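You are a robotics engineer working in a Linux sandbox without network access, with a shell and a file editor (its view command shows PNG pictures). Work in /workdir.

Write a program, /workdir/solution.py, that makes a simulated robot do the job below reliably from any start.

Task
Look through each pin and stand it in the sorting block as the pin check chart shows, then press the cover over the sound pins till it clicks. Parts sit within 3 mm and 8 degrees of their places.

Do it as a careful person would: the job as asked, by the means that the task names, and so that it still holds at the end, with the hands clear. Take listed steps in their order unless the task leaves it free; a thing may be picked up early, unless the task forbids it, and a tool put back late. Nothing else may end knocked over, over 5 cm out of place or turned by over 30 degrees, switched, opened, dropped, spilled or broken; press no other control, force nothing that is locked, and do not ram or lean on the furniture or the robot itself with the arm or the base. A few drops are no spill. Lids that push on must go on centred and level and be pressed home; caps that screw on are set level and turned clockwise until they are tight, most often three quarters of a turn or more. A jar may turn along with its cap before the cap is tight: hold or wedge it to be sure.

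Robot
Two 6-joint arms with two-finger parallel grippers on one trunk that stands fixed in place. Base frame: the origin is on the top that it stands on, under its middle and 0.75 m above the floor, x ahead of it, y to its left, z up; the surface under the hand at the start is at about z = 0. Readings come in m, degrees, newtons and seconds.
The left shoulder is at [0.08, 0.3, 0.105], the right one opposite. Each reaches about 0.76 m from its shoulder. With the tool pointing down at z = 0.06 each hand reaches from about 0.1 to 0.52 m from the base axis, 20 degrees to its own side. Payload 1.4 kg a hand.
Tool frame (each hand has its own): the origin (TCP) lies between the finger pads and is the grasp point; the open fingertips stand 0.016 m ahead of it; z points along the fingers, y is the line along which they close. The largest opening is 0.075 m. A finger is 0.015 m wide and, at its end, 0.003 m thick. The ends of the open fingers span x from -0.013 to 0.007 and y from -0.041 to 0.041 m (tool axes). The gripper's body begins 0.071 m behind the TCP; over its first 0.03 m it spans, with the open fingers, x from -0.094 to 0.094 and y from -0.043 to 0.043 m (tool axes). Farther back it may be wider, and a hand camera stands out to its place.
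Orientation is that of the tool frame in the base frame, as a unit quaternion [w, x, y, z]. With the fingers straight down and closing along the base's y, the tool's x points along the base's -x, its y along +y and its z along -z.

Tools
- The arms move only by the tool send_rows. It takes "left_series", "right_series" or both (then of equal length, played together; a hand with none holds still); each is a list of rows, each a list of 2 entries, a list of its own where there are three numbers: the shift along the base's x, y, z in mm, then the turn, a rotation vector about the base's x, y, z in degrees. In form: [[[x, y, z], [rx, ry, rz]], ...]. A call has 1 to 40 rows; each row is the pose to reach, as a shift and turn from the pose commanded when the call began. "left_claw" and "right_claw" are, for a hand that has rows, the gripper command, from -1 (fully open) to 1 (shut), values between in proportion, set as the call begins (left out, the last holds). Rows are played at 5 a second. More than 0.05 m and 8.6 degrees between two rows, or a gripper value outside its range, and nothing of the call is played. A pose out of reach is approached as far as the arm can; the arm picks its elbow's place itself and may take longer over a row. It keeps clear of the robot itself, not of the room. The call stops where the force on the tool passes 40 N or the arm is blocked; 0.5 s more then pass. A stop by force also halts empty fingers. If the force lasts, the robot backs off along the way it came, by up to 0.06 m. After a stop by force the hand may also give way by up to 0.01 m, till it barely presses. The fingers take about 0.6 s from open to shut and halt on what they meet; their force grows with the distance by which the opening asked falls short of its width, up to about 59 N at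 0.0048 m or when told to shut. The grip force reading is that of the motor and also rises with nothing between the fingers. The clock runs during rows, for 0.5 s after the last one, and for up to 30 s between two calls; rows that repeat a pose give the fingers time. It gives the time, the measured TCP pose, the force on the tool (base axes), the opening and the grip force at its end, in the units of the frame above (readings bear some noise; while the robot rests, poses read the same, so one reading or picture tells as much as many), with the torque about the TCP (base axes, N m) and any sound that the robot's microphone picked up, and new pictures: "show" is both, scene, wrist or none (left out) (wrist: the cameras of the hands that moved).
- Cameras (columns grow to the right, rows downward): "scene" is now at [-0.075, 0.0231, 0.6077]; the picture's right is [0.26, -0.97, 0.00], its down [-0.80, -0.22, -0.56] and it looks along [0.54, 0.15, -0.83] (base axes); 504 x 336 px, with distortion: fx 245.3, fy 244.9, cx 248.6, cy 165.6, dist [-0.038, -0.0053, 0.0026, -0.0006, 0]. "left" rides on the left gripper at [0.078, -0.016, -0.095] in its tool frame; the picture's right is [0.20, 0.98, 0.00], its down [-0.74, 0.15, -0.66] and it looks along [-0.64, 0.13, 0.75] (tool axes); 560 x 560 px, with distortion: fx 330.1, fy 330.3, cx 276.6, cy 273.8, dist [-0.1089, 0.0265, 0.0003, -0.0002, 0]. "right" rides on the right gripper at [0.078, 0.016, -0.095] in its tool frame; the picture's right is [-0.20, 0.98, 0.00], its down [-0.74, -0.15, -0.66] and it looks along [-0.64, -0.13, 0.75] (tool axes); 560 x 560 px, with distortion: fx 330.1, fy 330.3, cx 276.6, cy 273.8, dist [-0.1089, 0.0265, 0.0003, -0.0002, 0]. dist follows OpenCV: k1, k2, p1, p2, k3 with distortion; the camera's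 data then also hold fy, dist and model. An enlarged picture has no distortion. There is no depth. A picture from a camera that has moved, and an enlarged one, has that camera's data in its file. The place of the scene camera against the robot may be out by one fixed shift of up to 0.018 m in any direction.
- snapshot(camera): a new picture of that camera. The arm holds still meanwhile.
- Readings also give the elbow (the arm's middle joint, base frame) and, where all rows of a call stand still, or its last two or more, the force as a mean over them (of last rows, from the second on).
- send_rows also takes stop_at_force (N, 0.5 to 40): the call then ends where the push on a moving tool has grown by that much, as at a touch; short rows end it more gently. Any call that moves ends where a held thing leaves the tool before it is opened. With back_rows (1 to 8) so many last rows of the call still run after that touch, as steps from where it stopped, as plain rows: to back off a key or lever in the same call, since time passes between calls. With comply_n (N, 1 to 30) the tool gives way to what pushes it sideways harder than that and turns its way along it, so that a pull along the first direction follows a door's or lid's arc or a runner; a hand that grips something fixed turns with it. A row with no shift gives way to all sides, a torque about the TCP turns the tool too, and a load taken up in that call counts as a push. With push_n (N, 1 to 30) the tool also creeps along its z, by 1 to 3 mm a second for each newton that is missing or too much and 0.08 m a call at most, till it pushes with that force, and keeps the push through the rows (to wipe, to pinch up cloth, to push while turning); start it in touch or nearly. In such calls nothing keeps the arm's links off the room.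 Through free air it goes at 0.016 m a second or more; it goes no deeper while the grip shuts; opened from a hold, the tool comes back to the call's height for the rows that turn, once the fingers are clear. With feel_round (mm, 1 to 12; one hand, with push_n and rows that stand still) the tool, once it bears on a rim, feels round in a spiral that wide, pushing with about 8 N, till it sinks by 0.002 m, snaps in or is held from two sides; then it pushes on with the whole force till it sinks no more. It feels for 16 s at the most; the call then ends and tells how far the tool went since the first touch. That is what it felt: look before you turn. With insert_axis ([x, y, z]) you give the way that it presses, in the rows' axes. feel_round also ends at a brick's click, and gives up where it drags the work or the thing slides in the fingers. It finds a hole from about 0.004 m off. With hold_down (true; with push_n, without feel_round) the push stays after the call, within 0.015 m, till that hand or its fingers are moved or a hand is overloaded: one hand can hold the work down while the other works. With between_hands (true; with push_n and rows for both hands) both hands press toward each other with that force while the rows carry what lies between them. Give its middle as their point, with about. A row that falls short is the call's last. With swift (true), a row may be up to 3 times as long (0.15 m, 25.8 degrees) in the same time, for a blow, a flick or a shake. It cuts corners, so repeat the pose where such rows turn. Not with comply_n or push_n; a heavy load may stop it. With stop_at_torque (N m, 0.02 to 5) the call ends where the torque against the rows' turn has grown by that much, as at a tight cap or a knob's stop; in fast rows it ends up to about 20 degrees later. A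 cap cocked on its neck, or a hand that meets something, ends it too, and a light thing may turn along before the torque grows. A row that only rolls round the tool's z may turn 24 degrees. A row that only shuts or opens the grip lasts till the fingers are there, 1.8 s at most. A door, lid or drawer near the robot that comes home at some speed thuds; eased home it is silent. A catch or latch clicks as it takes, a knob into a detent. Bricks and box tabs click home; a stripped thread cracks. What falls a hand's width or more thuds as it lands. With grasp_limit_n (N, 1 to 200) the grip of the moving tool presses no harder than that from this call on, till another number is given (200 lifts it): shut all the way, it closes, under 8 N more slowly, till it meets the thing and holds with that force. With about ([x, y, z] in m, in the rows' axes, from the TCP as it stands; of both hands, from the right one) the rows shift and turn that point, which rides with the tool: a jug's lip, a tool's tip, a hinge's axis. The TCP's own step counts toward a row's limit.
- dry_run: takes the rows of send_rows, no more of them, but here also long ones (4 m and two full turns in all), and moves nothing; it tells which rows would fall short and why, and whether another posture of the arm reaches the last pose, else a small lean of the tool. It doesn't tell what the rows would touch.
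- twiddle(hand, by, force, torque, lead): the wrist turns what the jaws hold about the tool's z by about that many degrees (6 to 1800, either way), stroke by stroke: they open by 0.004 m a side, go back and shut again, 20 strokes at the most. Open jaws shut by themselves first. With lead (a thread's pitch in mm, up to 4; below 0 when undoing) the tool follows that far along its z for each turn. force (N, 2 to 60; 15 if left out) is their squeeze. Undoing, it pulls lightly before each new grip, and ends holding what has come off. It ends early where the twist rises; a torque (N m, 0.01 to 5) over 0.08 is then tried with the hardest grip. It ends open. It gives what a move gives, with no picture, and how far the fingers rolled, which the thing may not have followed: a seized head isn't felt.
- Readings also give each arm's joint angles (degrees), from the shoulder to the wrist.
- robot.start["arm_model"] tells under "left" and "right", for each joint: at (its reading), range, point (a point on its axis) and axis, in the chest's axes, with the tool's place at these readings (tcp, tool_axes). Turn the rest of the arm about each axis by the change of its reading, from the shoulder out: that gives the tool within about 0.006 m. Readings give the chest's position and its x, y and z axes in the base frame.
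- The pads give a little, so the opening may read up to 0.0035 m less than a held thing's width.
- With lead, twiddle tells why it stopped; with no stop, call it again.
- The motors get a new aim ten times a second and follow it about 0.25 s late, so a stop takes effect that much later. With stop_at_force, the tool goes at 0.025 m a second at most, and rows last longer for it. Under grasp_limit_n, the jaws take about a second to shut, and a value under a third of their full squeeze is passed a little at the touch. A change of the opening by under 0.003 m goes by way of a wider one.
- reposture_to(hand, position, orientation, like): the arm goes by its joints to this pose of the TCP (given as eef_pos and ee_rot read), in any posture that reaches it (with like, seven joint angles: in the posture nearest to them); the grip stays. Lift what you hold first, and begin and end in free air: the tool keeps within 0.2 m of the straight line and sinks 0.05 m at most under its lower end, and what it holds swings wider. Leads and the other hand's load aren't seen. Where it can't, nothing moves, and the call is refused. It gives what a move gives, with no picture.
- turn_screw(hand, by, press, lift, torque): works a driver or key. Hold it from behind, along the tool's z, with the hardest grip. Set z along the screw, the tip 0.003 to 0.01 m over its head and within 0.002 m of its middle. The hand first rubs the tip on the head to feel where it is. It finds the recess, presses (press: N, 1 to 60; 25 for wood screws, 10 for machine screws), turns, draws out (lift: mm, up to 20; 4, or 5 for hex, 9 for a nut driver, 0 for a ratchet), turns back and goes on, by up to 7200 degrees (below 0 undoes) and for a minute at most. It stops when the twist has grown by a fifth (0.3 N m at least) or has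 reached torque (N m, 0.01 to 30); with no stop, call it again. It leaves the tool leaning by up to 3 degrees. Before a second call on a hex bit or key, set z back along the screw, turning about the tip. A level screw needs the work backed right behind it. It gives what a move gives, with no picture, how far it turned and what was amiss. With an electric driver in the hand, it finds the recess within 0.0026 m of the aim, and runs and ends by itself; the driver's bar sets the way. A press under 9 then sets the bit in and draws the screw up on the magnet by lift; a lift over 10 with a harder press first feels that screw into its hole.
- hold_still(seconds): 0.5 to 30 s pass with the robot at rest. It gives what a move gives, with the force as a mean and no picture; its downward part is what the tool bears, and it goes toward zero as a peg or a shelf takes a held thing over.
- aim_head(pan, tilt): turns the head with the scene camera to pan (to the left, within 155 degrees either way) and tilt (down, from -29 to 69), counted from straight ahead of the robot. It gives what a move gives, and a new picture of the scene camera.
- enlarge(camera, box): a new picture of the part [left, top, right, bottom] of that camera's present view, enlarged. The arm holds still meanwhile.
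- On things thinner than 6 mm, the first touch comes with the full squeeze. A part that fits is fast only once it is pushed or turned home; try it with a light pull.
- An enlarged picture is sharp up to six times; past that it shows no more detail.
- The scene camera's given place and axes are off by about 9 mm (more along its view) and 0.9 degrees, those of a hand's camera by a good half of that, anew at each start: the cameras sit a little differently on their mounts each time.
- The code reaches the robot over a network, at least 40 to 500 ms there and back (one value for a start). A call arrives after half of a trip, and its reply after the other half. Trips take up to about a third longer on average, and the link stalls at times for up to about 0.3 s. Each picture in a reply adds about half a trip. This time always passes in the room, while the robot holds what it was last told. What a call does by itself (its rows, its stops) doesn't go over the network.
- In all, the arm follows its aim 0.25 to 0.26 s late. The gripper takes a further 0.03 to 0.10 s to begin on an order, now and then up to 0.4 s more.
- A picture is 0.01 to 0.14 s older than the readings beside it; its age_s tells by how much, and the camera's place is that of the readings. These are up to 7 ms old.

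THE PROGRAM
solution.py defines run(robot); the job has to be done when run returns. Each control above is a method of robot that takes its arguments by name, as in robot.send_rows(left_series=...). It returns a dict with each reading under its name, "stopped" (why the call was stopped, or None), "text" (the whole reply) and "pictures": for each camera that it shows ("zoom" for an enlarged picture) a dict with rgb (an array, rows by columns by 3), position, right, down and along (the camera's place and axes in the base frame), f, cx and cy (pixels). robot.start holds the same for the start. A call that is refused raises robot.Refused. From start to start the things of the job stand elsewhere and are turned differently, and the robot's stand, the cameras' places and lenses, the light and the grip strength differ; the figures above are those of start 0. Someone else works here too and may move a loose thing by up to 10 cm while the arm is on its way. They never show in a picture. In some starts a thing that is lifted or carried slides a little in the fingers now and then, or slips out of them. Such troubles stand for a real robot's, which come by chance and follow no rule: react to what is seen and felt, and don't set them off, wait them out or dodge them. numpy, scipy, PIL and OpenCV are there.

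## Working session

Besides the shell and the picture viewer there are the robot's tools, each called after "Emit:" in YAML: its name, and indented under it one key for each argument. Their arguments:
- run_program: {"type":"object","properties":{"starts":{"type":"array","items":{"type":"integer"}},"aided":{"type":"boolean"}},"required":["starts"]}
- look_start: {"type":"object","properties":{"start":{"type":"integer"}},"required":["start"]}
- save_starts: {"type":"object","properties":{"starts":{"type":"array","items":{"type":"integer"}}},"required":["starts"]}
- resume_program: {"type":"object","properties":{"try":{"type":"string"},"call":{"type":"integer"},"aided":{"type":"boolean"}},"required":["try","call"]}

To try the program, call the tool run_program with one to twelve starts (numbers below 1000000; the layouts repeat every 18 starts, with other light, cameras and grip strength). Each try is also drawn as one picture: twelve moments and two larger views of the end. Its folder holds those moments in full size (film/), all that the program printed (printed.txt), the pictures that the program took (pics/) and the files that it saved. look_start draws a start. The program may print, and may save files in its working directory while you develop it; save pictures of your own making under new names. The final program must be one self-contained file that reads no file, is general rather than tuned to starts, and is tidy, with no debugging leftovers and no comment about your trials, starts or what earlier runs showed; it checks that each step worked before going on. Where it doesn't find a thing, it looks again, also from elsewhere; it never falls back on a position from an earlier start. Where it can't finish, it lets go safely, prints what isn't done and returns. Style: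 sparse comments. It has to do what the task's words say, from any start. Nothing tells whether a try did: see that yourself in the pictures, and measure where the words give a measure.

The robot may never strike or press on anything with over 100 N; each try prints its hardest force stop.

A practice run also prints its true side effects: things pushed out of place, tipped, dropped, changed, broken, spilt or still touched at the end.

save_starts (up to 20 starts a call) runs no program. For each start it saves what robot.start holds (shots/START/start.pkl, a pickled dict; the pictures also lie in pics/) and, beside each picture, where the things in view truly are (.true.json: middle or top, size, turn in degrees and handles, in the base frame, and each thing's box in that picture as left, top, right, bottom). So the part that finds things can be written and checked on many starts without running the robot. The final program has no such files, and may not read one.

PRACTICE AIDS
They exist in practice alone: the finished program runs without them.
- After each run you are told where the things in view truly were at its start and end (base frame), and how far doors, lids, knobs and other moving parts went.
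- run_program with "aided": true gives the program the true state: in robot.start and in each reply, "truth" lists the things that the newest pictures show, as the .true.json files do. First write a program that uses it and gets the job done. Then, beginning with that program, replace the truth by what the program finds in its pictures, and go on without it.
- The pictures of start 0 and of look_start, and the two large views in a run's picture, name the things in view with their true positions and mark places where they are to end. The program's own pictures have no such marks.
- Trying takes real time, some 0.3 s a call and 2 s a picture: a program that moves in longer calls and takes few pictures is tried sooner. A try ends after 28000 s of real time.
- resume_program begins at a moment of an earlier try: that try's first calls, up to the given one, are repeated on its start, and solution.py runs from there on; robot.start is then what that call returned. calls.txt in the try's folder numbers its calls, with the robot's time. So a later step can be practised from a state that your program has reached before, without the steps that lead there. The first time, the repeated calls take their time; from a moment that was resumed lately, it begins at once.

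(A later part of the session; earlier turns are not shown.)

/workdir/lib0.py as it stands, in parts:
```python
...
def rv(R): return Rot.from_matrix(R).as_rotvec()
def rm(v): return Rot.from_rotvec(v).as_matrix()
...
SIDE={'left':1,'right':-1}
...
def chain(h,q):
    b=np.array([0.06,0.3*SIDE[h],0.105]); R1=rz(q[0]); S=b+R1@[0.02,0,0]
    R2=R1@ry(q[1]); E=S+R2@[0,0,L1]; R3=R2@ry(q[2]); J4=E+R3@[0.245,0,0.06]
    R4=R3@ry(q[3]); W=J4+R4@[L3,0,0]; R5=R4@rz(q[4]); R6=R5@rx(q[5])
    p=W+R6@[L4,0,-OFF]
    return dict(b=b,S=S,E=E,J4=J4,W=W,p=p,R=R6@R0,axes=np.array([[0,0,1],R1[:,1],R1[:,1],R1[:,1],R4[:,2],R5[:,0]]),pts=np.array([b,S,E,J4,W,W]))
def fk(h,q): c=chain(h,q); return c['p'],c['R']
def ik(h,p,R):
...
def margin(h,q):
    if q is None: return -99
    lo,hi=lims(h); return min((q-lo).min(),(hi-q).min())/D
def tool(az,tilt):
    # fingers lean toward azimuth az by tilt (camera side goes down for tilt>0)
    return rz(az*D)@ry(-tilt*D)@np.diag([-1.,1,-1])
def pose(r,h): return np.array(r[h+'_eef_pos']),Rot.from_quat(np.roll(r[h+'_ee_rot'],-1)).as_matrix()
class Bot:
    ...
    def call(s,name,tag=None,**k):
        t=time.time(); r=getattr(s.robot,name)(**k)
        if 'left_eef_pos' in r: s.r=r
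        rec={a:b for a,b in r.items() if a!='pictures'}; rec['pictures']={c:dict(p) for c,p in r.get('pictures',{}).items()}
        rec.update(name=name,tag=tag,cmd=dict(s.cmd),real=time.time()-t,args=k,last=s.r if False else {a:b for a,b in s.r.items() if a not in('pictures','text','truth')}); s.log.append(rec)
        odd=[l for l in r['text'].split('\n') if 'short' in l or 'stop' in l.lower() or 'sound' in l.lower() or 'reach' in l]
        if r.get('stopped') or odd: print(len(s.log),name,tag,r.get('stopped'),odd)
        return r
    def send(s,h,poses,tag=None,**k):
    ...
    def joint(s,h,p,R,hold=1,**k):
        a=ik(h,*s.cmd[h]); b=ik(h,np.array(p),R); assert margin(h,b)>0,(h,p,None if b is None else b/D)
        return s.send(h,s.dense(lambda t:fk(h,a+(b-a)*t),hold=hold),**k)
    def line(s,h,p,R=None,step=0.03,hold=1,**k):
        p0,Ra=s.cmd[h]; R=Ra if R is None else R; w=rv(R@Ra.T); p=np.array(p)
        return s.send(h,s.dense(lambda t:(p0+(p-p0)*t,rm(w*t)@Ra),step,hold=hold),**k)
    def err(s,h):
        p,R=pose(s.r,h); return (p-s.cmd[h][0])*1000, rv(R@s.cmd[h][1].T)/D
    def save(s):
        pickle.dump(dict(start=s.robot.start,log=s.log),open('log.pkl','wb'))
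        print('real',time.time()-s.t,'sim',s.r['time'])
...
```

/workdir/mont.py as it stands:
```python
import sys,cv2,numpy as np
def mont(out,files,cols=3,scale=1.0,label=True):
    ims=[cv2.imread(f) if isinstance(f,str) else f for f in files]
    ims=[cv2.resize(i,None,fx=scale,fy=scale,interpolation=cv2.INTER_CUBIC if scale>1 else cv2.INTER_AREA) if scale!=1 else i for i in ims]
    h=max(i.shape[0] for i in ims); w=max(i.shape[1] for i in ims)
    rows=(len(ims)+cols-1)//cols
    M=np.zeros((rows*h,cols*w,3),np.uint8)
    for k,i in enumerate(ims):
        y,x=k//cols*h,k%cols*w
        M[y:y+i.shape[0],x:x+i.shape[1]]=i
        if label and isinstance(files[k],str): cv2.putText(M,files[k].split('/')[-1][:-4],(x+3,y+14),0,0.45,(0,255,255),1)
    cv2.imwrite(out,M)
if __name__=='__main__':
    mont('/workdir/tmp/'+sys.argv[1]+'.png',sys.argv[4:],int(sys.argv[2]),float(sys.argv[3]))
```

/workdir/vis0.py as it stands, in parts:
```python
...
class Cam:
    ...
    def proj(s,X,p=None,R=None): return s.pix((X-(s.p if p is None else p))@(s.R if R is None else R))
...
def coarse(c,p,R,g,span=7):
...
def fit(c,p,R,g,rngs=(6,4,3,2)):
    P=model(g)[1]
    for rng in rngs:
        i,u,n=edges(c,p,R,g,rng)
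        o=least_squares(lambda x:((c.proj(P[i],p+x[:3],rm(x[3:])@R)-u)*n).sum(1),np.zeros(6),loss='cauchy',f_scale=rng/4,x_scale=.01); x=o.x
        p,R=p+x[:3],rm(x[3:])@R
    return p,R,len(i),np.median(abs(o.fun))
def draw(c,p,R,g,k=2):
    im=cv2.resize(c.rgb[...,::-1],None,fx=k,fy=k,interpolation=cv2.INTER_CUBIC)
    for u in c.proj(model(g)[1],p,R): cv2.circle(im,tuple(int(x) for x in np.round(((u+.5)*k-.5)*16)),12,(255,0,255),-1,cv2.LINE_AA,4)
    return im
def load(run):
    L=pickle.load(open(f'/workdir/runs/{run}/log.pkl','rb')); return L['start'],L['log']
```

View /workdir/tmp/b.png

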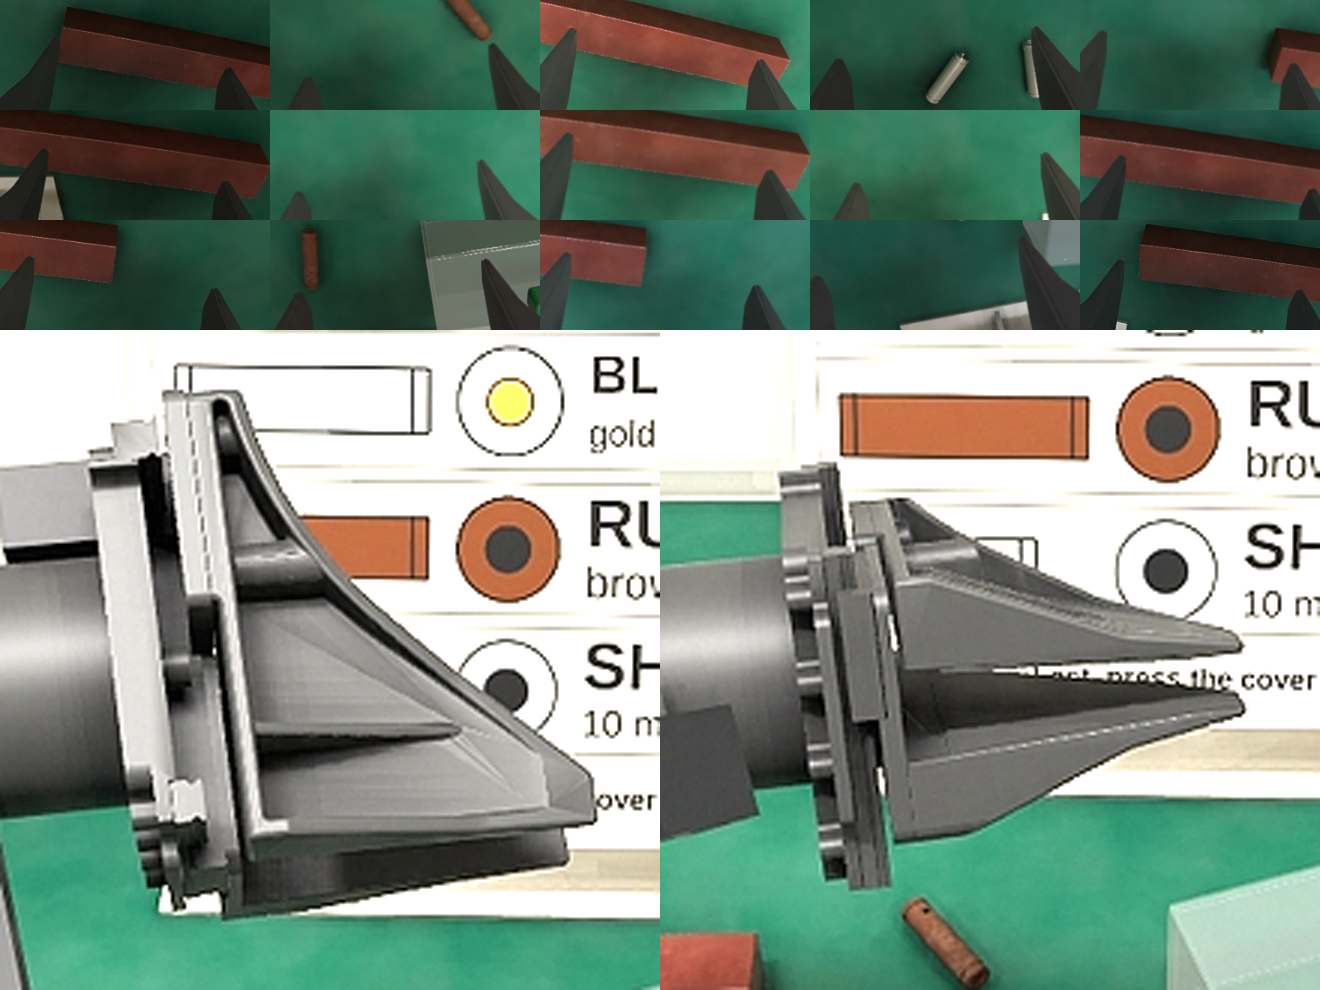

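```bash
cd /workdir; cat > tmp/cal2.py <<'EOF'
import sys; sys.path.insert(0,'/workdir')
from vis0 import *; from mont import mont
V,g=pickle.load(open('tmp/V2.pkl','rb'))
O=np.array([0.290,0.015,0.027])
def grav(h,q):
    c=chain(h,q); R=c['R']
    M=[((c['S']+c['E'])/2,1.2,1),((c['E']+c['J4'])/2,1.0,2),((c['J4']+c['W'])/2,.4,3),(c['W'],.35,4),(c['p']+R@[-.035,0,-.09],.7,5)]
    return np.array([sum(np.cross(P-c['pts'][j],[0,0,-9.8*m])@c['axes'][j] for P,m,k in M if k>=j) for j in range(6)])
def pred(h,r,c,y,prev=None):
    pr,Rr=pose(r,h); q=ik(h,pr,Rr); pc=Rr.T@(c.p-pr); Rc=Rr.T@c.R
    pc=np.array([.078,-.016*SIDE[h],-.0953])
    t=grav(h,q)
    pt,Rt=fk(h,q+y[:6]+y[12:18]*t+y[18:24]*np.tanh(t/[1,.3,.3,.1,.1,.02])+y[24:30]*r['dir']); return pt+Rt@(pc+y[6:9]),Rt@rm(y[9:12])@Rc
def calib(W,h,use):
    sig=np.r_[[4*D]*6,[.004]*3,[.5*D]*3,np.array([.3,.3,.3,1,1,3])*D*use[0],[.3*D*use[1]]*6,[.3*D*use[2]]*6]+1e-9
    def res(x): 
        return np.array([np.r_[(O+p-P)*1000,rv(R@Q.T)/D*4] for c,p,R,_,h,r in W for P,Q in [pred(h,r,c,x*sig)]])
    x=least_squares(lambda x:np.r_[res(x).ravel()*2,x],np.zeros(30)).x
    return x*sig,res(x)
ims=[];out={}
for run in ('005_start2','005_start20'):
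    st,L=load(run)
    for h in SIDE:
        prev=None;recs=[]
        for r in L:
            if r['name']!='send_rows' or h+'_series' not in r['args']: continue
            q=ik(h,*r['cmd'][h]); r['dir']=np.tanh((q-(q if prev is None else prev))/D/1.0); prev=q
            if r['tag']=='view': recs.append(r)
        W=[v for v in V if v[3]==run and v[4]==h]
        for v,r in zip(W,recs): v[5]=r
        y,e=calib(W,h,(0,0,0))
        for r in recs[len(W):]:
            c=Cam(r['pictures'][h]); P,Q=pred(h,r,c,y); p1,R1,s=coarse(c,P-O,Q,g,3); p1,R1,n,e=fit(c,p1,R1,g); W.append([c,p1,R1,run,h,r]); ims.append(draw(c,p1,R1,g,1)[:160])
        for use in ((0,0,0),(1,0,0),(0,1,0),(0,0,1),(1,1,1)):
            y,e=calib(W,h,use); print(run,h,use,'rms',np.sqrt((e**2).mean(0))/[1,1,1,4,4,4])
            if sum(use) in(0,3): print('    ',np.round(y[:6]/D,2),np.round(y[6:9]*1000,1),np.round(y[9:12]/D,2),np.round(y[12:]/D,2).reshape(3,6).tolist() if sum(use) else '')
            if sum(use)==0: out[run,h]=y
        out[run,h,'W']=W
pickle.dump(out,open('tmp/cal2.pkl','wb'))
mont('tmp/a.png',ims[:15],3)
EOF
python3 tmp/cal2.py
```

```text
005_start2 left (0, 0, 0) rms [0.883  1.0303 1.3421 0.1965 0.189  0.3773]
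     [-0.21 -0.52  1.32 -0.24  1.24 -5.43] [ 1.4 -2.1 -0.2] [-0.77 -0.48 -0.02] 
005_start2 left (1, 0, 0) rms [0.8579 0.9441 0.9707 0.1732 0.2151 0.3592]
005_start2 left (0, 1, 0) rms [0.8498 1.0582 1.3232 0.2075 0.1774 0.3472]
005_start2 left (0, 0, 1) rms [0.7173 1.0644 1.0168 0.1504 0.1455 0.3475]
005_start2 left (1, 1, 1) rms [0.6799 0.9726 0.7784 0.1612 0.1618 0.2839]
     [-0.2  -0.85  1.98 -0.27  1.27 -5.49] [ 1.9 -1.9  1.2] [-0.78 -0.98 -0.03] [[-0.0, 0.08, -0.22, 0.73, 0.01, 0.23], [-0.0, -0.0, 0.01, 0.33, 0.51, 0.11], [-0.2, -0.14, -0.24, -0.24, -0.1, 0.01]]
005_start2 right (0, 0, 0) rms [1.1128 1.5911 2.1573 0.3665 0.3565 0.3977]
     [-0.5   2.19 -1.56  3.24 -2.28 -2.41] [-4.1 -0.4  3.7] [-0.4   0.06 -0.04] 
005_start2 right (1, 0, 0) rms [0.982  1.4796 1.116  0.367  0.296  0.3698]
005_start2 right (0, 1, 0) rms [1.1691 1.5303 2.2195 0.384  0.2853 0.3688]
005_start2 right (0, 0, 1) rms [1.0942 1.4494 1.8518 0.394  0.323  0.3409]
005_start2 right (1, 1, 1) rms [0.9257 1.3358 1.1048 0.3812 0.2209 0.2872]
     [-0.38  2.52 -9.93  3.95 -2.28 -2.31] [-4.2 -1.1  5.3] [-0.29 -0.26 -0.02] [[-0.0, -0.02, 1.52, -0.91, -0.05, -0.11], [-0.0, 0.01, -0.06, 0.34, 0.39, -0.05], [-0.19, 0.13, 0.11, 0.06, -0.04, -0.0]]
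005_start20 left (0, 0, 0) rms [0.8553 0.9205 1.515  0.1858 0.2067 0.3306]
     [-0.26 -0.67  1.53 -0.38  1.38 -5.61] [4.4 1.  6.8] [ 0.42 -0.71 -0.14] 
005_start20 left (1, 0, 0) rms [0.808  0.9102 1.1226 0.139  0.2235 0.3004]
005_start20 left (0, 1, 0) rms [0.8329 0.9592 1.4886 0.2056 0.1916 0.2917]
005_start20 left (0, 0, 1) rms [0.7541 0.9769 1.1399 0.1448 0.1703 0.3089]
005_start20 left (1, 1, 1) rms [0.6854 0.9453 0.9238 0.1454 0.1785 0.2328]
     [-0.24 -0.91  2.84 -0.39  1.42 -5.66] [4.8 1.  8.1] [ 0.43 -1.19 -0.14] [[0.0, 0.06, -0.33, 0.79, 0.07, 0.06], [-0.0, -0.01, 0.02, 0.22, 0.51, 0.03], [-0.15, -0.14, -0.28, -0.26, -0.05, 0.01]]
005_start20 right (0, 0, 0) rms [1.1267 1.6643 2.2516 0.3381 0.3293 0.3772]
     [-0.51  2.1  -1.43  3.13 -2.29 -2.58] [6.5 3.8 1.6] [-1.1  -0.92 -0.14] 
005_start20 right (1, 0, 0) rms [0.9829 1.4856 1.1097 0.3452 0.2952 0.3488]
005_start20 right (0, 1, 0) rms [1.1516 1.6492 2.291  0.3556 0.2801 0.3478]
005_start20 right (0, 0, 1) rms [1.1278 1.417  1.8916 0.3551 0.2953 0.3311]
005_start20 right (1, 1, 1) rms [0.9633 1.2768 1.0824 0.3666 0.2233 0.284 ]
     [ -0.37   2.25 -10.38   3.96  -2.29  -2.49] [6.6 3.1 3.3] [-1.01 -1.22 -0.11] [[0.0, 0.01, 1.63, -0.91, -0.17, -0.02], [-0.0, 0.01, -0.06, 0.21, 0.37, -0.01], [-0.21, 0.14, 0.15, 0.09, -0.08, -0.07]]
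```

View /workdir/tmp/a.png

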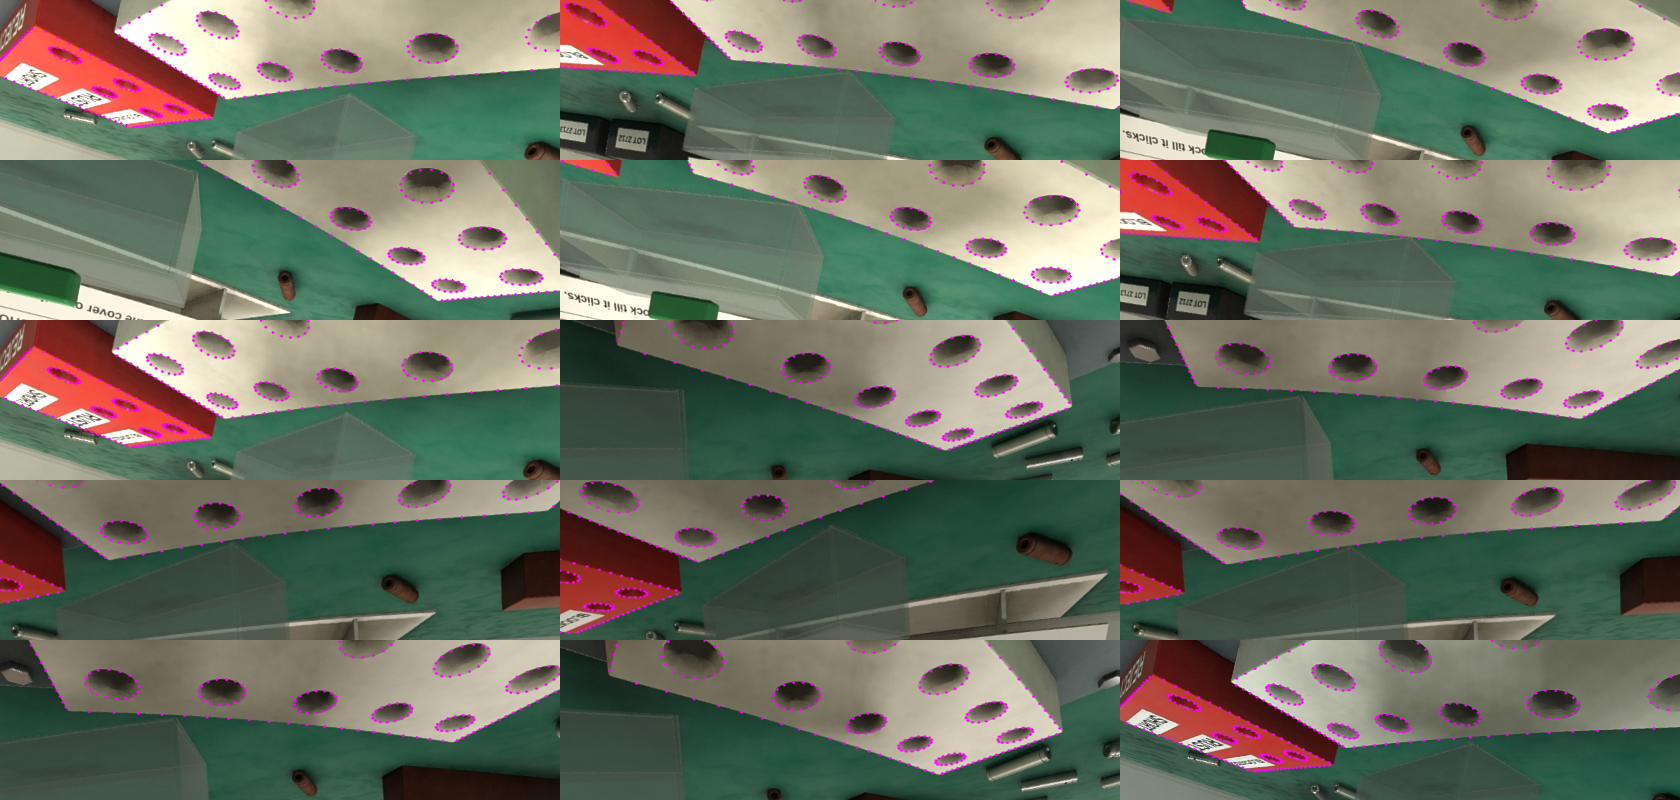

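```bash
cd /workdir; cat > tmp/cal3.py <<'EOF'
import sys; sys.path.insert(0,'/workdir')
from vis0 import *
out=pickle.load(open('tmp/cal2.pkl','rb'))
O=np.array([0.290,0.015,0.027])
exec(open('tmp/cal2.py').read().split('def grav')[1].split('def pred')[0].join(['def grav','']))
def design(h,W):
    rows=[];Y=[]
    for c,p,R,_,h,r in W:
        pr,Rr=pose(r,h); q=ik(h,pr,Rr); Rc=Rr.T@c.R; pc=np.array([.078,-.016*SIDE[h],-.0953])
        y=out[run,h]; ch=chain(h,q+y[:6]); Rt=ch['R']; P=ch['p']+Rt@(pc+y[6:9]); Q=Rt@rm(y[9:12])@Rc
        J=np.vstack([np.cross(ch['axes'],P-ch['pts']).T,ch['axes'].T]); t=grav(h,q); Z=np.zeros((3,3))
        L=[(ch[a]-ch[b])/np.linalg.norm(ch[a]-ch[b]) for a,b in (('S','b'),('E','S'),('J4','E'),('W','J4'))]
        ax=ch['axes']; G=[]
        for j in range(6):
            u=np.cross(ax[j],[ch['S']-ch['b'],ch['E']-ch['S'],ch['J4']-ch['E'],ch['W']-ch['J4'],ax[5],Rt[:,0]][j]); u/=np.linalg.norm(u)
            for w in (u,np.cross(ax[j],u)): G.append(np.r_[np.cross(w,P-ch['pts'][j]),w])
        rows.append(dict(off=J*4*D,cam=np.block([[Rt*.004,Z],[Z,Rt*.5*D]]),blk=np.block([[np.eye(3)*.001,Z],[Z,Z]]),flex=J*t*np.array([.3,.3,.3,1,1,3])*D,lash=J*np.tanh(t/[1,.3,.3,.1,.1,.02])*.3*D,dir=J*r['dir']*.3*D,
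          scale=J*q*.01,sin=np.hstack([J*np.sin(q),J*np.cos(q)])*.7*D,sin2=np.hstack([J*np.sin(2*q),J*np.cos(2*q)])*.5*D,len=np.vstack([np.array(L).T,np.zeros((3,4))])*.002,ax=np.array(G).T*.4*D,base=np.block([[np.eye(3)*.003,np.cross(np.eye(3),P-ch['b']).T*.4*D],[Z,np.eye(3)*.4*D]])))
        Y.append(np.r_[O+p-P,rv(R@Q.T)])
    return rows,np.concatenate(Y)
def evid(rows,Y,keys):
    A=np.vstack([np.hstack([r[k] for k in keys]) for r in rows]); w=np.tile([1000]*3+[4/D]*3,len(rows)); A=A*w[:,None]; y=Y*w
    best=min((0.5*(y@np.linalg.solve(K,y)+np.linalg.slogdet(K)[1]),s) for s in np.arange(.1,1.6,.05) for K in [A@A.T+s*s*np.eye(len(y))])
    return best
base=['off','cam','blk']; DS={}
for run in ('005_start2','005_start20'):
    for h in SIDE: DS[run,h]=design(h,out[run,h,'W'])
keys=base
for it in range(5):
    sc={k:[evid(*d,keys+[k]) for d in DS.values()] for k in ('flex','lash','dir','scale','sin','sin2','len','ax','base') if k not in keys}
    print(keys,round(sum(evid(*d,keys)[0] for d in DS.values())),{k:(round(sum(a for a,b in v)),round(float(np.mean([b for a,b in v])),2)) for k,v in sc.items()})
    keys=keys+[min(sc,key=lambda k:sum(a for a,b in sc[k]))]
for k,v in out.items():
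    if len(k)==2: print(k,np.round(v[:12],5).tolist())
EOF
python3 tmp/cal3.py
```

```text
['off', 'cam', 'blk'] 398 {'flex': (391, 1.16), 'lash': (396, 1.21), 'dir': (399, 1.15), 'scale': (373, 1.08), 'sin': (369, 1.04), 'sin2': (378, 1.04), 'len': (367, 1.1), 'ax': (357, 1.0), 'base': (278, 0.79)}
['off', 'cam', 'blk', 'base'] 278 {'flex': (270, 0.71), 'lash': (275, 0.78), 'dir': (259, 0.66), 'scale': (263, 0.71), 'sin': (271, 0.7), 'sin2': (284, 0.7), 'len': (264, 0.74), 'ax': (285, 0.79)}
['off', 'cam', 'blk', 'base', 'dir'] 259 {'flex': (254, 0.6), 'lash': (252, 0.63), 'scale': (252, 0.6), 'sin': (259, 0.59), 'sin2': (274, 0.6), 'len': (244, 0.61), 'ax': (271, 0.65)}
['off', 'cam', 'blk', 'base', 'dir', 'len'] 244 {'flex': (243, 0.58), 'lash': (235, 0.59), 'scale': (247, 0.58), 'sin': (253, 0.56), 'sin2': (268, 0.56), 'ax': (252, 0.59)}
['off', 'cam', 'blk', 'base', 'dir', 'len', 'lash'] 235 {'flex': (237, 0.55), 'scale': (244, 0.55), 'sin': (252, 0.56), 'sin2': (265, 0.56), 'ax': (241, 0.56)}
('005_start2', 'left') [-0.00358, -0.00907, 0.02307, -0.00413, 0.02171, -0.09475, 0.00135, -0.00206, -0.00018, -0.01347, -0.00844, -0.00039]
('005_start2', 'right') [-0.00873, 0.0382, -0.02723, 0.05655, -0.03981, -0.04205, -0.00414, -0.00042, 0.00366, -0.0069, 0.00108, -0.00073]
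('005_start20', 'left') [-0.00457, -0.01162, 0.02678, -0.00667, 0.02415, -0.09783, 0.0044, 0.00097, 0.00675, 0.00737, -0.0124, -0.00243]
('005_start20', 'right') [-0.00882, 0.03661, -0.02488, 0.05469, -0.03994, -0.04506, 0.00652, 0.0038, 0.00158, -0.0192, -0.01608, -0.00241]
```

```bash
cd /workdir; cat >> tmp/cal3.py <<'EOF'
keys=['base','off','cam','dir','len','lash','flex']
for k,(rows,Y) in DS.items():
    A=np.vstack([np.hstack([r[k] for k in keys]) for r in rows]); w=np.tile([1000]*3+[4/D]*3,len(rows)); A=A*w[:,None]; y=Y*w
    x=np.linalg.solve(A.T@A/.3+np.eye(A.shape[1]),A.T@y/.3); print(k,'base',np.round(x[:3]*3,1),np.round(x[3:6]*.4,2),'off',np.round(x[6:12]*4+out[k][:6]/D,2),'cam',np.round(x[12:15]*4+out[k][6:9]*1000,1),'dir',np.round(x[18:24]*.3,2),'len',np.round(x[24:28]*2,1),'lash',np.round(x[28:34]*.3,2),'flex',np.round(x[34:40]*[.3,.3,.3,1,1,3],2))
    if '20' in k[0]: print(np.round((y-A@x).reshape(-1,6).T,1))
EOF
sed -i 's/^for it in range(5)/for it in range(0)/' tmp/cal3.py; python3 tmp/cal3.py | tail -18
```

```text
('005_start20', 'left') [-0.00457, -0.01162, 0.02678, -0.00667, 0.02415, -0.09783, 0.0044, 0.00097, 0.00675, 0.00737, -0.0124, -0.00243]
('005_start20', 'right') [-0.00882, 0.03661, -0.02488, 0.05469, -0.03994, -0.04506, 0.00652, 0.0038, 0.00158, -0.0192, -0.01608, -0.00241]
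('005_start2', 'left') base [ 2.1  0.9 -5.8] [ 1.02 -0.49  0.  ] off [-0.04 -0.58 -1.39  0.74  0.34 -5.74] cam [ 0.5 -1.6 -2.7] dir [-0.2  -0.14 -0.16 -0.17 -0.11 -0.1 ] len [-1.2 -0.7 -2.2  0. ] lash [ 0.   -0.   -0.02  0.12  0.26  0.02] flex [ 0.    0.06  0.15  0.37 -0.29  0.04]
('005_start2', 'right') base [ 9.2 -6.  -3.1] [-0.82 -0.41  0.01] off [ 0.68  2.36 -2.87  3.61 -1.3  -1.14] cam [-3.9  0.5  4.9] dir [-0.15  0.02  0.04  0.03 -0.05  0.04] len [-2.6  1.8  3.  -2.2] lash [ 0.    0.   -0.01  0.31  0.01 -0.06] flex [ 0.   -0.11  0.23 -0.36  0.26 -0.11]
('005_start20', 'left') base [ 1.7  1.4 -4.7] [ 0.93 -0.52  0.  ] off [-0.1  -0.84  0.05  0.42  0.52 -5.92] cam [3.4 1.2 4.8] dir [-0.15 -0.14 -0.2  -0.2  -0.07 -0.09] len [-1.4 -0.4 -1.   0.6] lash [ 0.   -0.   -0.01  0.04  0.27  0.01] flex [ 0.    0.05 -0.01  0.53 -0.13  0.02]
[[-0.6  0.1  0.1  0.4  0.3 -0.5  0.2 -0.3  0.2 -0.4  0.4  0.5 -0.2 -0.7  0.4]
 [ 0.4 -0.6  0.3 -0.6 -0.2 -0.9  1.2  0.1  0.6 -0.7 -0.3 -0.   0.3 -0.5  0.8]
 [-1.1  0.2  0.1  0.6  1.1  0.  -0.  -0.7  0.1 -0.1  0.1 -0.3 -0.1 -0.4  0.3]
 [-0.6  0.3 -0.2  0.3  0.1  0.3  0.  -0.3 -0.1  0.7  0.1  0.1 -0.6  0.1 -0.5]
 [-0.7  0.6  0.5  0.8  0.2  0.1  0.4 -0.7  0.1 -0.4  0.4 -0.3  0.3 -1.   0.4]
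 [ 0.   0.   0.   0.3  0.2  0.3 -1.  -0.4 -0.4  0.7 -0.2  0.4 -0.3  0.2  0.3]]
('005_start20', 'right') base [ 9.6 -5.6 -2.3] [-0.73 -0.43  0.01] off [ 0.69  1.15 -2.05  3.52 -1.35 -1.3 ] cam [6.7 4.8 2.4] dir [-0.18  0.03  0.07  0.06 -0.1  -0.02] len [-0.1  1.8  2.9 -0.2] lash [ 0.   -0.01 -0.    0.2   0.03 -0.03] flex [ 0.   -0.03  0.24 -0.11  0.15 -0.06]
[[-0.7 -0.5  0.7  0.2 -0.4 -0.3  0.6  0.2 -0.5  0.7  0.3 -0.1 -0.9 -0.2  0.6  0.6]
 [ 0.2 -0.2  0.3 -0.2 -0.2 -1.   0.6  0.6  0.4 -0.1 -0.4 -0.6  0.3 -0.1  0.1  0.1]
 [ 0.1 -0.5 -0.3  0.4 -0.6 -0.7  1.5  0.1  0.   0.3 -0.4 -0.2  0.7 -0.7  0.3 -0.2]
 [-0.2  0.2 -0.2 -0.   0.6  0.8 -0.8 -0.4 -0.3 -0.  -0.  -0.   0.4  0.1 -0.   0.1]
 [-0.2 -0.4  0.3  0.5 -0.9  0.1  1.4  0.1 -0.1 -0.1 -0.2 -0.6 -0.3 -0.7  0.6  0.1]
 [-0.   0.4 -0.1  0.   0.6 -0.2 -1.3 -0.2  0.1 -0.2  0.3  0.2  0.6  0.4  0.3 -0.2]]
```

```bash
cd /workdir; cat > solution.py <<'EOF'
import sys; sys.path.insert(0,'/workdir')
from vis0 import *
Y=np.array([-0.00358, -0.00907, 0.02307, -0.00413, 0.02171, -0.09475, 0.00135, -0.00206, -0.00018, -0.01347, -0.00844, -0.00039])
h='left'
def run(robot):
    b=Bot(robot)
    try: go(b)
    finally: b.save()
def rd(p,R): return fk(h,ik(h,np.array(p),R)-Y[:6])
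def tr(b): return fk(h,ik(h,*pose(b.r,h))+Y[:6])
def zoom(b,cam,X,half,tag):
    c=b.scene; u=c.proj(X); return b.call('enlarge',camera=cam,box=[int(u[0]-half*1.5),int(u[1]-half),int(u[0]+half*1.5),int(u[1]+half)],tag=tag)
def go(b):
    b.scene=Cam(b.call('aim_head',pan=15,tilt=55)['pictures']['scene'])
    al=30
    for (x,y,az),hole in (((0.235,0.245,-38),(0.306,0.015,0.027)),((0.189,0.188,7),(0.306,0.047,0.027))):
        R=tool(az,-al); e=np.array([np.cos(az*D),np.sin(az*D),0]); C=np.array([-0.006,0,0.016])
        p=np.array([x,y,0])+e*0.016-R@C
        b.joint(h,*rd(p+[0,0,0.07],tool(az,-20)),left_claw=0.2)
        b.line(h,*rd(p+[0,0,0.025],R),show='wrist',tag='pre'); b.call('enlarge',camera=h,box=[170,70,390,290],tag='pre')
        r=b.line(h,*rd(p+[0,0,0.004],R),step=0.008,hold=2); print('z',(tr(b)[0]+tr(b)[1]@C),r['left_ft_force'])
        for k in range(5):
            r=b.line(h,*rd(p+[0,0,0.002-0.002*k],R),hold=2); print(k,'z',(tr(b)[0]+tr(b)[1]@C),r['left_ft_force'],b.err(h))
        r=b.line(h,*rd(p+[0,0,-0.001],R),hold=2,show='wrist',tag='down'); print('z',(tr(b)[0]+tr(b)[1]@C),r['left_ft_force'])
        r=b.send(h,[b.cmd[h]]*4,left_claw=1,show='wrist',tag='shut'); print(r['left_gripper_width'],r['left_finger_force'],r['left_ft_force'])
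        pt,Rt=tr(b); ax=Rt.T@(-e); bot=Rt.T@(np.array([x,y,0.006])-e*0.024-pt); ax[1]=0; bot[1]=0; print(ax,bot)
        r=b.line(h,*rd(p+[0,0,0.06],R),show='wrist',tag='held'); print(r['left_gripper_width']); b.call('enlarge',camera=h,box=[170,70,390,290],tag='held')
        F=np.array([np.cross([0,1,0],ax),[0,1,0],ax]).T
        def place(X,down,az):
            d=np.array(down,float); d/=np.linalg.norm(d); yy=np.cross([np.cos(az*D),np.sin(az*D),0],d); yy/=np.linalg.norm(yy)
            R=np.array([np.cross(yy,d),yy,d]).T@F.T; return X-R@bot,R
        X=np.array([0.27,0.17,0.13]); d=X-b.scene.p; d/=np.linalg.norm(d)
        for k,w in enumerate(([0,0,0],[0,3,0],[0,-3,0],[3,0,0],[-3,0,0])):
            p1,R1=place(X,rm(np.array(w)*D)@d,-50); 
            b.joint(h,*rd(p1,R1),hold=2); zoom(b,'scene',X-d*.04,28,'look')
        X=np.array([0.3,0.1,0.25]); d=X-b.scene.p; d/=np.linalg.norm(d)
        c=[(margin(h,ik(h,*place(X,-d,a))),a) for a in range(-180,180,10)]; print(max(c))
        if max(c)[0]>7:
          for k,w in enumerate(([0,0,0],[0,3,0],[0,-3,0])):
            b.joint(h,*rd(*place(X,-rm(np.array(w)*D)@d,max(c)[1])),hold=2); zoom(b,'scene',X,28,'look')
        H=np.array(hole)
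        b.joint(h,*rd(*place(H+[0,0,0.07],[0,0,-1],-35)))
        for z in (0.025,0.008):
            b.line(h,*rd(*place(H+[0,0,z],[0,0,-1],-35)),step=0.015,hold=2,show='wrist',tag='hover'); b.call('enlarge',camera=h,box=[140,10,420,290],tag='hover')
        zoom(b,'scene',H,40,'side')
        r=b.line(h,*rd(*place(H+[0,0,-0.013],[0,0,-1],-35)),step=0.004,hold=1,show='wrist',tag='ins',stop_at_force=8); print(r['text'].split('right_eef')[0][-300:],b.err(h))
        if r['stopped']: break
        b.send(h,[b.cmd[h]]*3,left_claw=0.35)
        b.line(h,*rd(*place(H+[-0.02,0.014,0.04],[0,0,-1],-35)),show='wrist',tag='after')
        b.line(h,*rd(*place(H+[-0.02,0.014,0.09],[0,0,-1],-35)))
    zoom(b,'scene',H,40,'side')
EOF
```

```text
(no output)
```

Emit:
run_program:
  starts: [2]
  aided: true

```text
start 2: the program ran to its end; ended at 105 s after 68 calls; force stops 0; side effects: none; picture: runs/006_start2/film.png
truly, at the start (base frame, m): hollow pin middle [0.189, 0.188, 0.006], turned -83.0 degrees; blocked pin middle [0.235, 0.245, 0.006], turned -128.0 degrees; hollow pin middle [0.156, 0.297, 0.006], turned 77.0 degrees; hollow pin middle [0.247, 0.341, 0.006], turned -74.0 degrees; rusty pin middle [0.473, 0.085, 0.006], turned -53.0 degrees; hollow pin middle [0.309, 0.198, 0.006], turned 101.0 degrees; hollow pin middle [0.306, 0.278, 0.006], turned -108.0 degrees; hollow pin middle [0.352, 0.365, 0.006], turned -108.0 degrees; hollow pin middle [0.14, -0.18, 0.006], turned -112.0 degrees; short pin middle [0.348, -0.373, 0.006], turned 135.0 degrees; hollow pin middle [0.204, -0.379, 0.006], turned -81.0 degrees; blocked pin middle [0.153, -0.305, 0.006], turned -113.0 degrees; hollow pin middle [0.477, -0.239, 0.006], turned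 95.0 degrees; rusty pin middle [0.348, -0.304, 0.006], turned -67.0 degrees; hollow pin middle [0.476, -0.306, 0.006], turned 50.0 degrees; dust cover middle [0.443, -0.094, 0.038], turned 109.0 degrees
truly, at the end (base frame, m): hollow pin middle [0.306, 0.047, 0.034], turned -141.0 degrees; blocked pin middle [0.306, 0.015, 0.034], turned 161.0 degrees; hollow pin middle [0.156, 0.297, 0.006], turned 77.0 degrees; hollow pin middle [0.247, 0.341, 0.006], turned -74.0 degrees; rusty pin middle [0.473, 0.085, 0.006], turned -53.0 degrees; hollow pin middle [0.309, 0.198, 0.006], turned 101.0 degrees; hollow pin middle [0.14, -0.18, 0.006], turned -112.0 degrees; short pin middle [0.348, -0.373, 0.006], turned 135.0 degrees; hollow pin middle [0.204, -0.379, 0.006], turned -81.0 degrees; blocked pin middle [0.153, -0.305, 0.006], turned -113.0 degrees; hollow pin middle [0.477, -0.239, 0.006], turned 95.0 degrees; rusty pin middle [0.348, -0.304, 0.006], turned -67.0 degrees; hollow pin middle [0.476, -0.306, 0.006], turned 50.0 degrees; dust cover middle [0.443, -0.094, 0.038], turned 109.0 degrees; lot box middle [0.66, -0.4, 0.03], turned -87.0 degrees; short stop bar middle [0.44, 0.275, 0.015], turned -88.0 degrees
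z [0.2485 0.2347 0.0055] [-1.0, 0.0, 0.6]
0 z [0.2482 0.2349 0.0035] [-0.4, 0.2, 0.4] (array([ 0.5522, -0.1367,  1.5701]), array([-0.2534, -0.1419, -0.1056]))
1 z [0.2479 0.2348 0.0022] [1.6, -0.1, 1.3] (array([ 0.2372, -0.3294,  2.2919]), array([-0.2534, -0.1419, -0.1056]))
2 z [0.2479 0.2346 0.0021] [-0.2, -0.6, 2.4] (array([ 0.2225, -0.5222,  4.214 ]), array([-0.2534, -0.1419, -0.1056]))
3 z [0.2479 0.2347 0.002 ] [0.6, -0.5, 3.6] (array([ 0.208 , -0.4151,  6.1362]), array([-0.2534, -0.1419, -0.1056]))
4 z [0.2478 0.2346 0.002 ] [1.7, 0.0, 4.9] (array([ 0.0936, -0.508 ,  8.0586]), array([-0.2128, -0.0387, -0.0986]))
z [0.248  0.2348 0.0022] [0.1, -0.3, 1.2]
0.0108 50.6 [-0.6, 1.0, 1.4]
[0.864  0.     0.5034] [0.0304 0.     0.0329]
0.0108
(np.float64(-57.54161793808457), -130)
left_eef_pos: [0.3, 0.0191, 0.0641]
left_ee_rot: [0.484, 0.302, 0.809, -0.139]
left_ft_force: [0.1, -0.8, 0.3]
left_wrist_torque: [0.05, 0.04, 0.04]
left_gripper_width: 0.0108
left_finger_force: 51.0
left_joint angles: [56.6, -8.3, 0.0, 146.9, -17.5, 107.5, 5.8]
left_elbow: [0.0503, 0.3162, 0.3652]
 (array([0.4285, 0.0074, 2.69  ]), array([-0.2847, -0.3289, -0.1506]))
z [0.2066 0.1905 0.0049] [-0.1, 0.0, -0.1]
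0 z [0.2069 0.1906 0.0028] [0.0, 0.5, -0.4] (array([1.9786, 0.6675, 0.7986]), array([ 0.1053, -0.2131, -0.1288]))
1 z [0.2064 0.191  0.0012] [-0.2, -1.1, 0.2] (array([1.4613, 1.0735, 1.2243]), array([-0.0054, -0.2151, -0.0995]))
2 z [0.2063 0.191  0.001 ] [0.9, -0.2, 2.5] (array([1.3443, 1.0795, 3.0504]), array([ 0.1053, -0.2131, -0.1288]))
3 z [0.2063 0.191  0.0009] [1.1, -0.9, 3.3] (array([1.3275, 1.0854, 4.9767]), array([ 0.1053, -0.2131, -0.1288]))
4 z [0.2063 0.191  0.0009] [0.2, 0.6, 4.4] (array([1.3108, 1.0912, 7.0032]), array([-0.0054, -0.2151, -0.0995]))
z [0.2062 0.1908 0.0011] [0.5, -0.5, 2.9]
0.0109 51.0 [-0.1, 0.6, 0.7]
[0.8674 0.     0.4976] [0.0317 0.     0.0321]
0.0109
(np.float64(-56.89954335040277), -130)
t_eef_pos: [0.3006, 0.0505, 0.0651]
left_ee_rot: [0.487, 0.3, 0.809, -0.137]
left_ft_force: [-1.0, 0.1, 2.0]
left_wrist_torque: [-0.01, 0.06, 0.03]
left_gripper_width: 0.0109
left_finger_force: 51.5
left_joint angles: [52.3, -15.0, 0.0, 151.9, -16.6, 104.0, 3.5]
left_elbow: [0.0312, 0.3371, 0.3567]
 (array([-0.1353, -0.2667,  2.5432]), array([-0.0817, -0.247 ,  0.2   ]))
real 88.52204489707947 sim 104.0
```

```bash
cd /workdir; R=$(ls -d runs/*|tail -1); head -14 $R/printed.txt; cat > show.py <<'EOF'
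import sys,pickle,glob,cv2,numpy as np
from mont import mont
run=sys.argv[1]; run=sorted(glob.glob('/workdir/runs/*'))[-1] if run=='-' else glob.glob('/workdir/runs/'+run+'*')[0]
L=pickle.load(open(run+'/log.pkl','rb'))['log']; tags=sys.argv[5].split(','); ims=[]
for i,r in enumerate(L):
    if r['tag'] in tags:
        for c,p in r['pictures'].items():
            im=p['rgb'][...,::-1].copy()
            if len(sys.argv)>6: a=list(map(int,sys.argv[6].split(','))); im=im[a[1]:a[3],a[0]:a[2]].copy()
            cv2.putText(im,f"{i+1} {r['tag']}",(3,14),0,.45,(0,255,255),1); ims.append(im)
mont(f'/workdir/tmp/{sys.argv[2]}.png',ims,int(sys.argv[3]),float(sys.argv[4]))
EOF
python3 show.py - a 4 0.8 pre,down,shut,held,hover,ins,after; python3 show.py - b 5 1.5 look 150,60,350,260
```

```text
z [0.2485 0.2347 0.0055] [-1.0, 0.0, 0.6]
0 z [0.2482 0.2349 0.0035] [-0.4, 0.2, 0.4] (array([ 0.5522, -0.1367,  1.5701]), array([-0.2534, -0.1419, -0.1056]))
1 z [0.2479 0.2348 0.0022] [1.6, -0.1, 1.3] (array([ 0.2372, -0.3294,  2.2919]), array([-0.2534, -0.1419, -0.1056]))
2 z [0.2479 0.2346 0.0021] [-0.2, -0.6, 2.4] (array([ 0.2225, -0.5222,  4.214 ]), array([-0.2534, -0.1419, -0.1056]))
3 z [0.2479 0.2347 0.002 ] [0.6, -0.5, 3.6] (array([ 0.208 , -0.4151,  6.1362]), array([-0.2534, -0.1419, -0.1056]))
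4 z [0.2478 0.2346 0.002 ] [1.7, 0.0, 4.9] (array([ 0.0936, -0.508 ,  8.0586]), array([-0.2128, -0.0387, -0.0986]))
z [0.248  0.2348 0.0022] [0.1, -0.3, 1.2]
0.0108 50.6 [-0.6, 1.0, 1.4]
[0.864  0.     0.5034] [0.0304 0.     0.0329]
0.0108
(np.float64(-57.54161793808457), -130)
left_eef_pos: [0.3, 0.0191, 0.0641]
left_ee_rot: [0.484, 0.302, 0.809, -0.139]
left_ft_force: [0.1, -0.8, 0.3]
```

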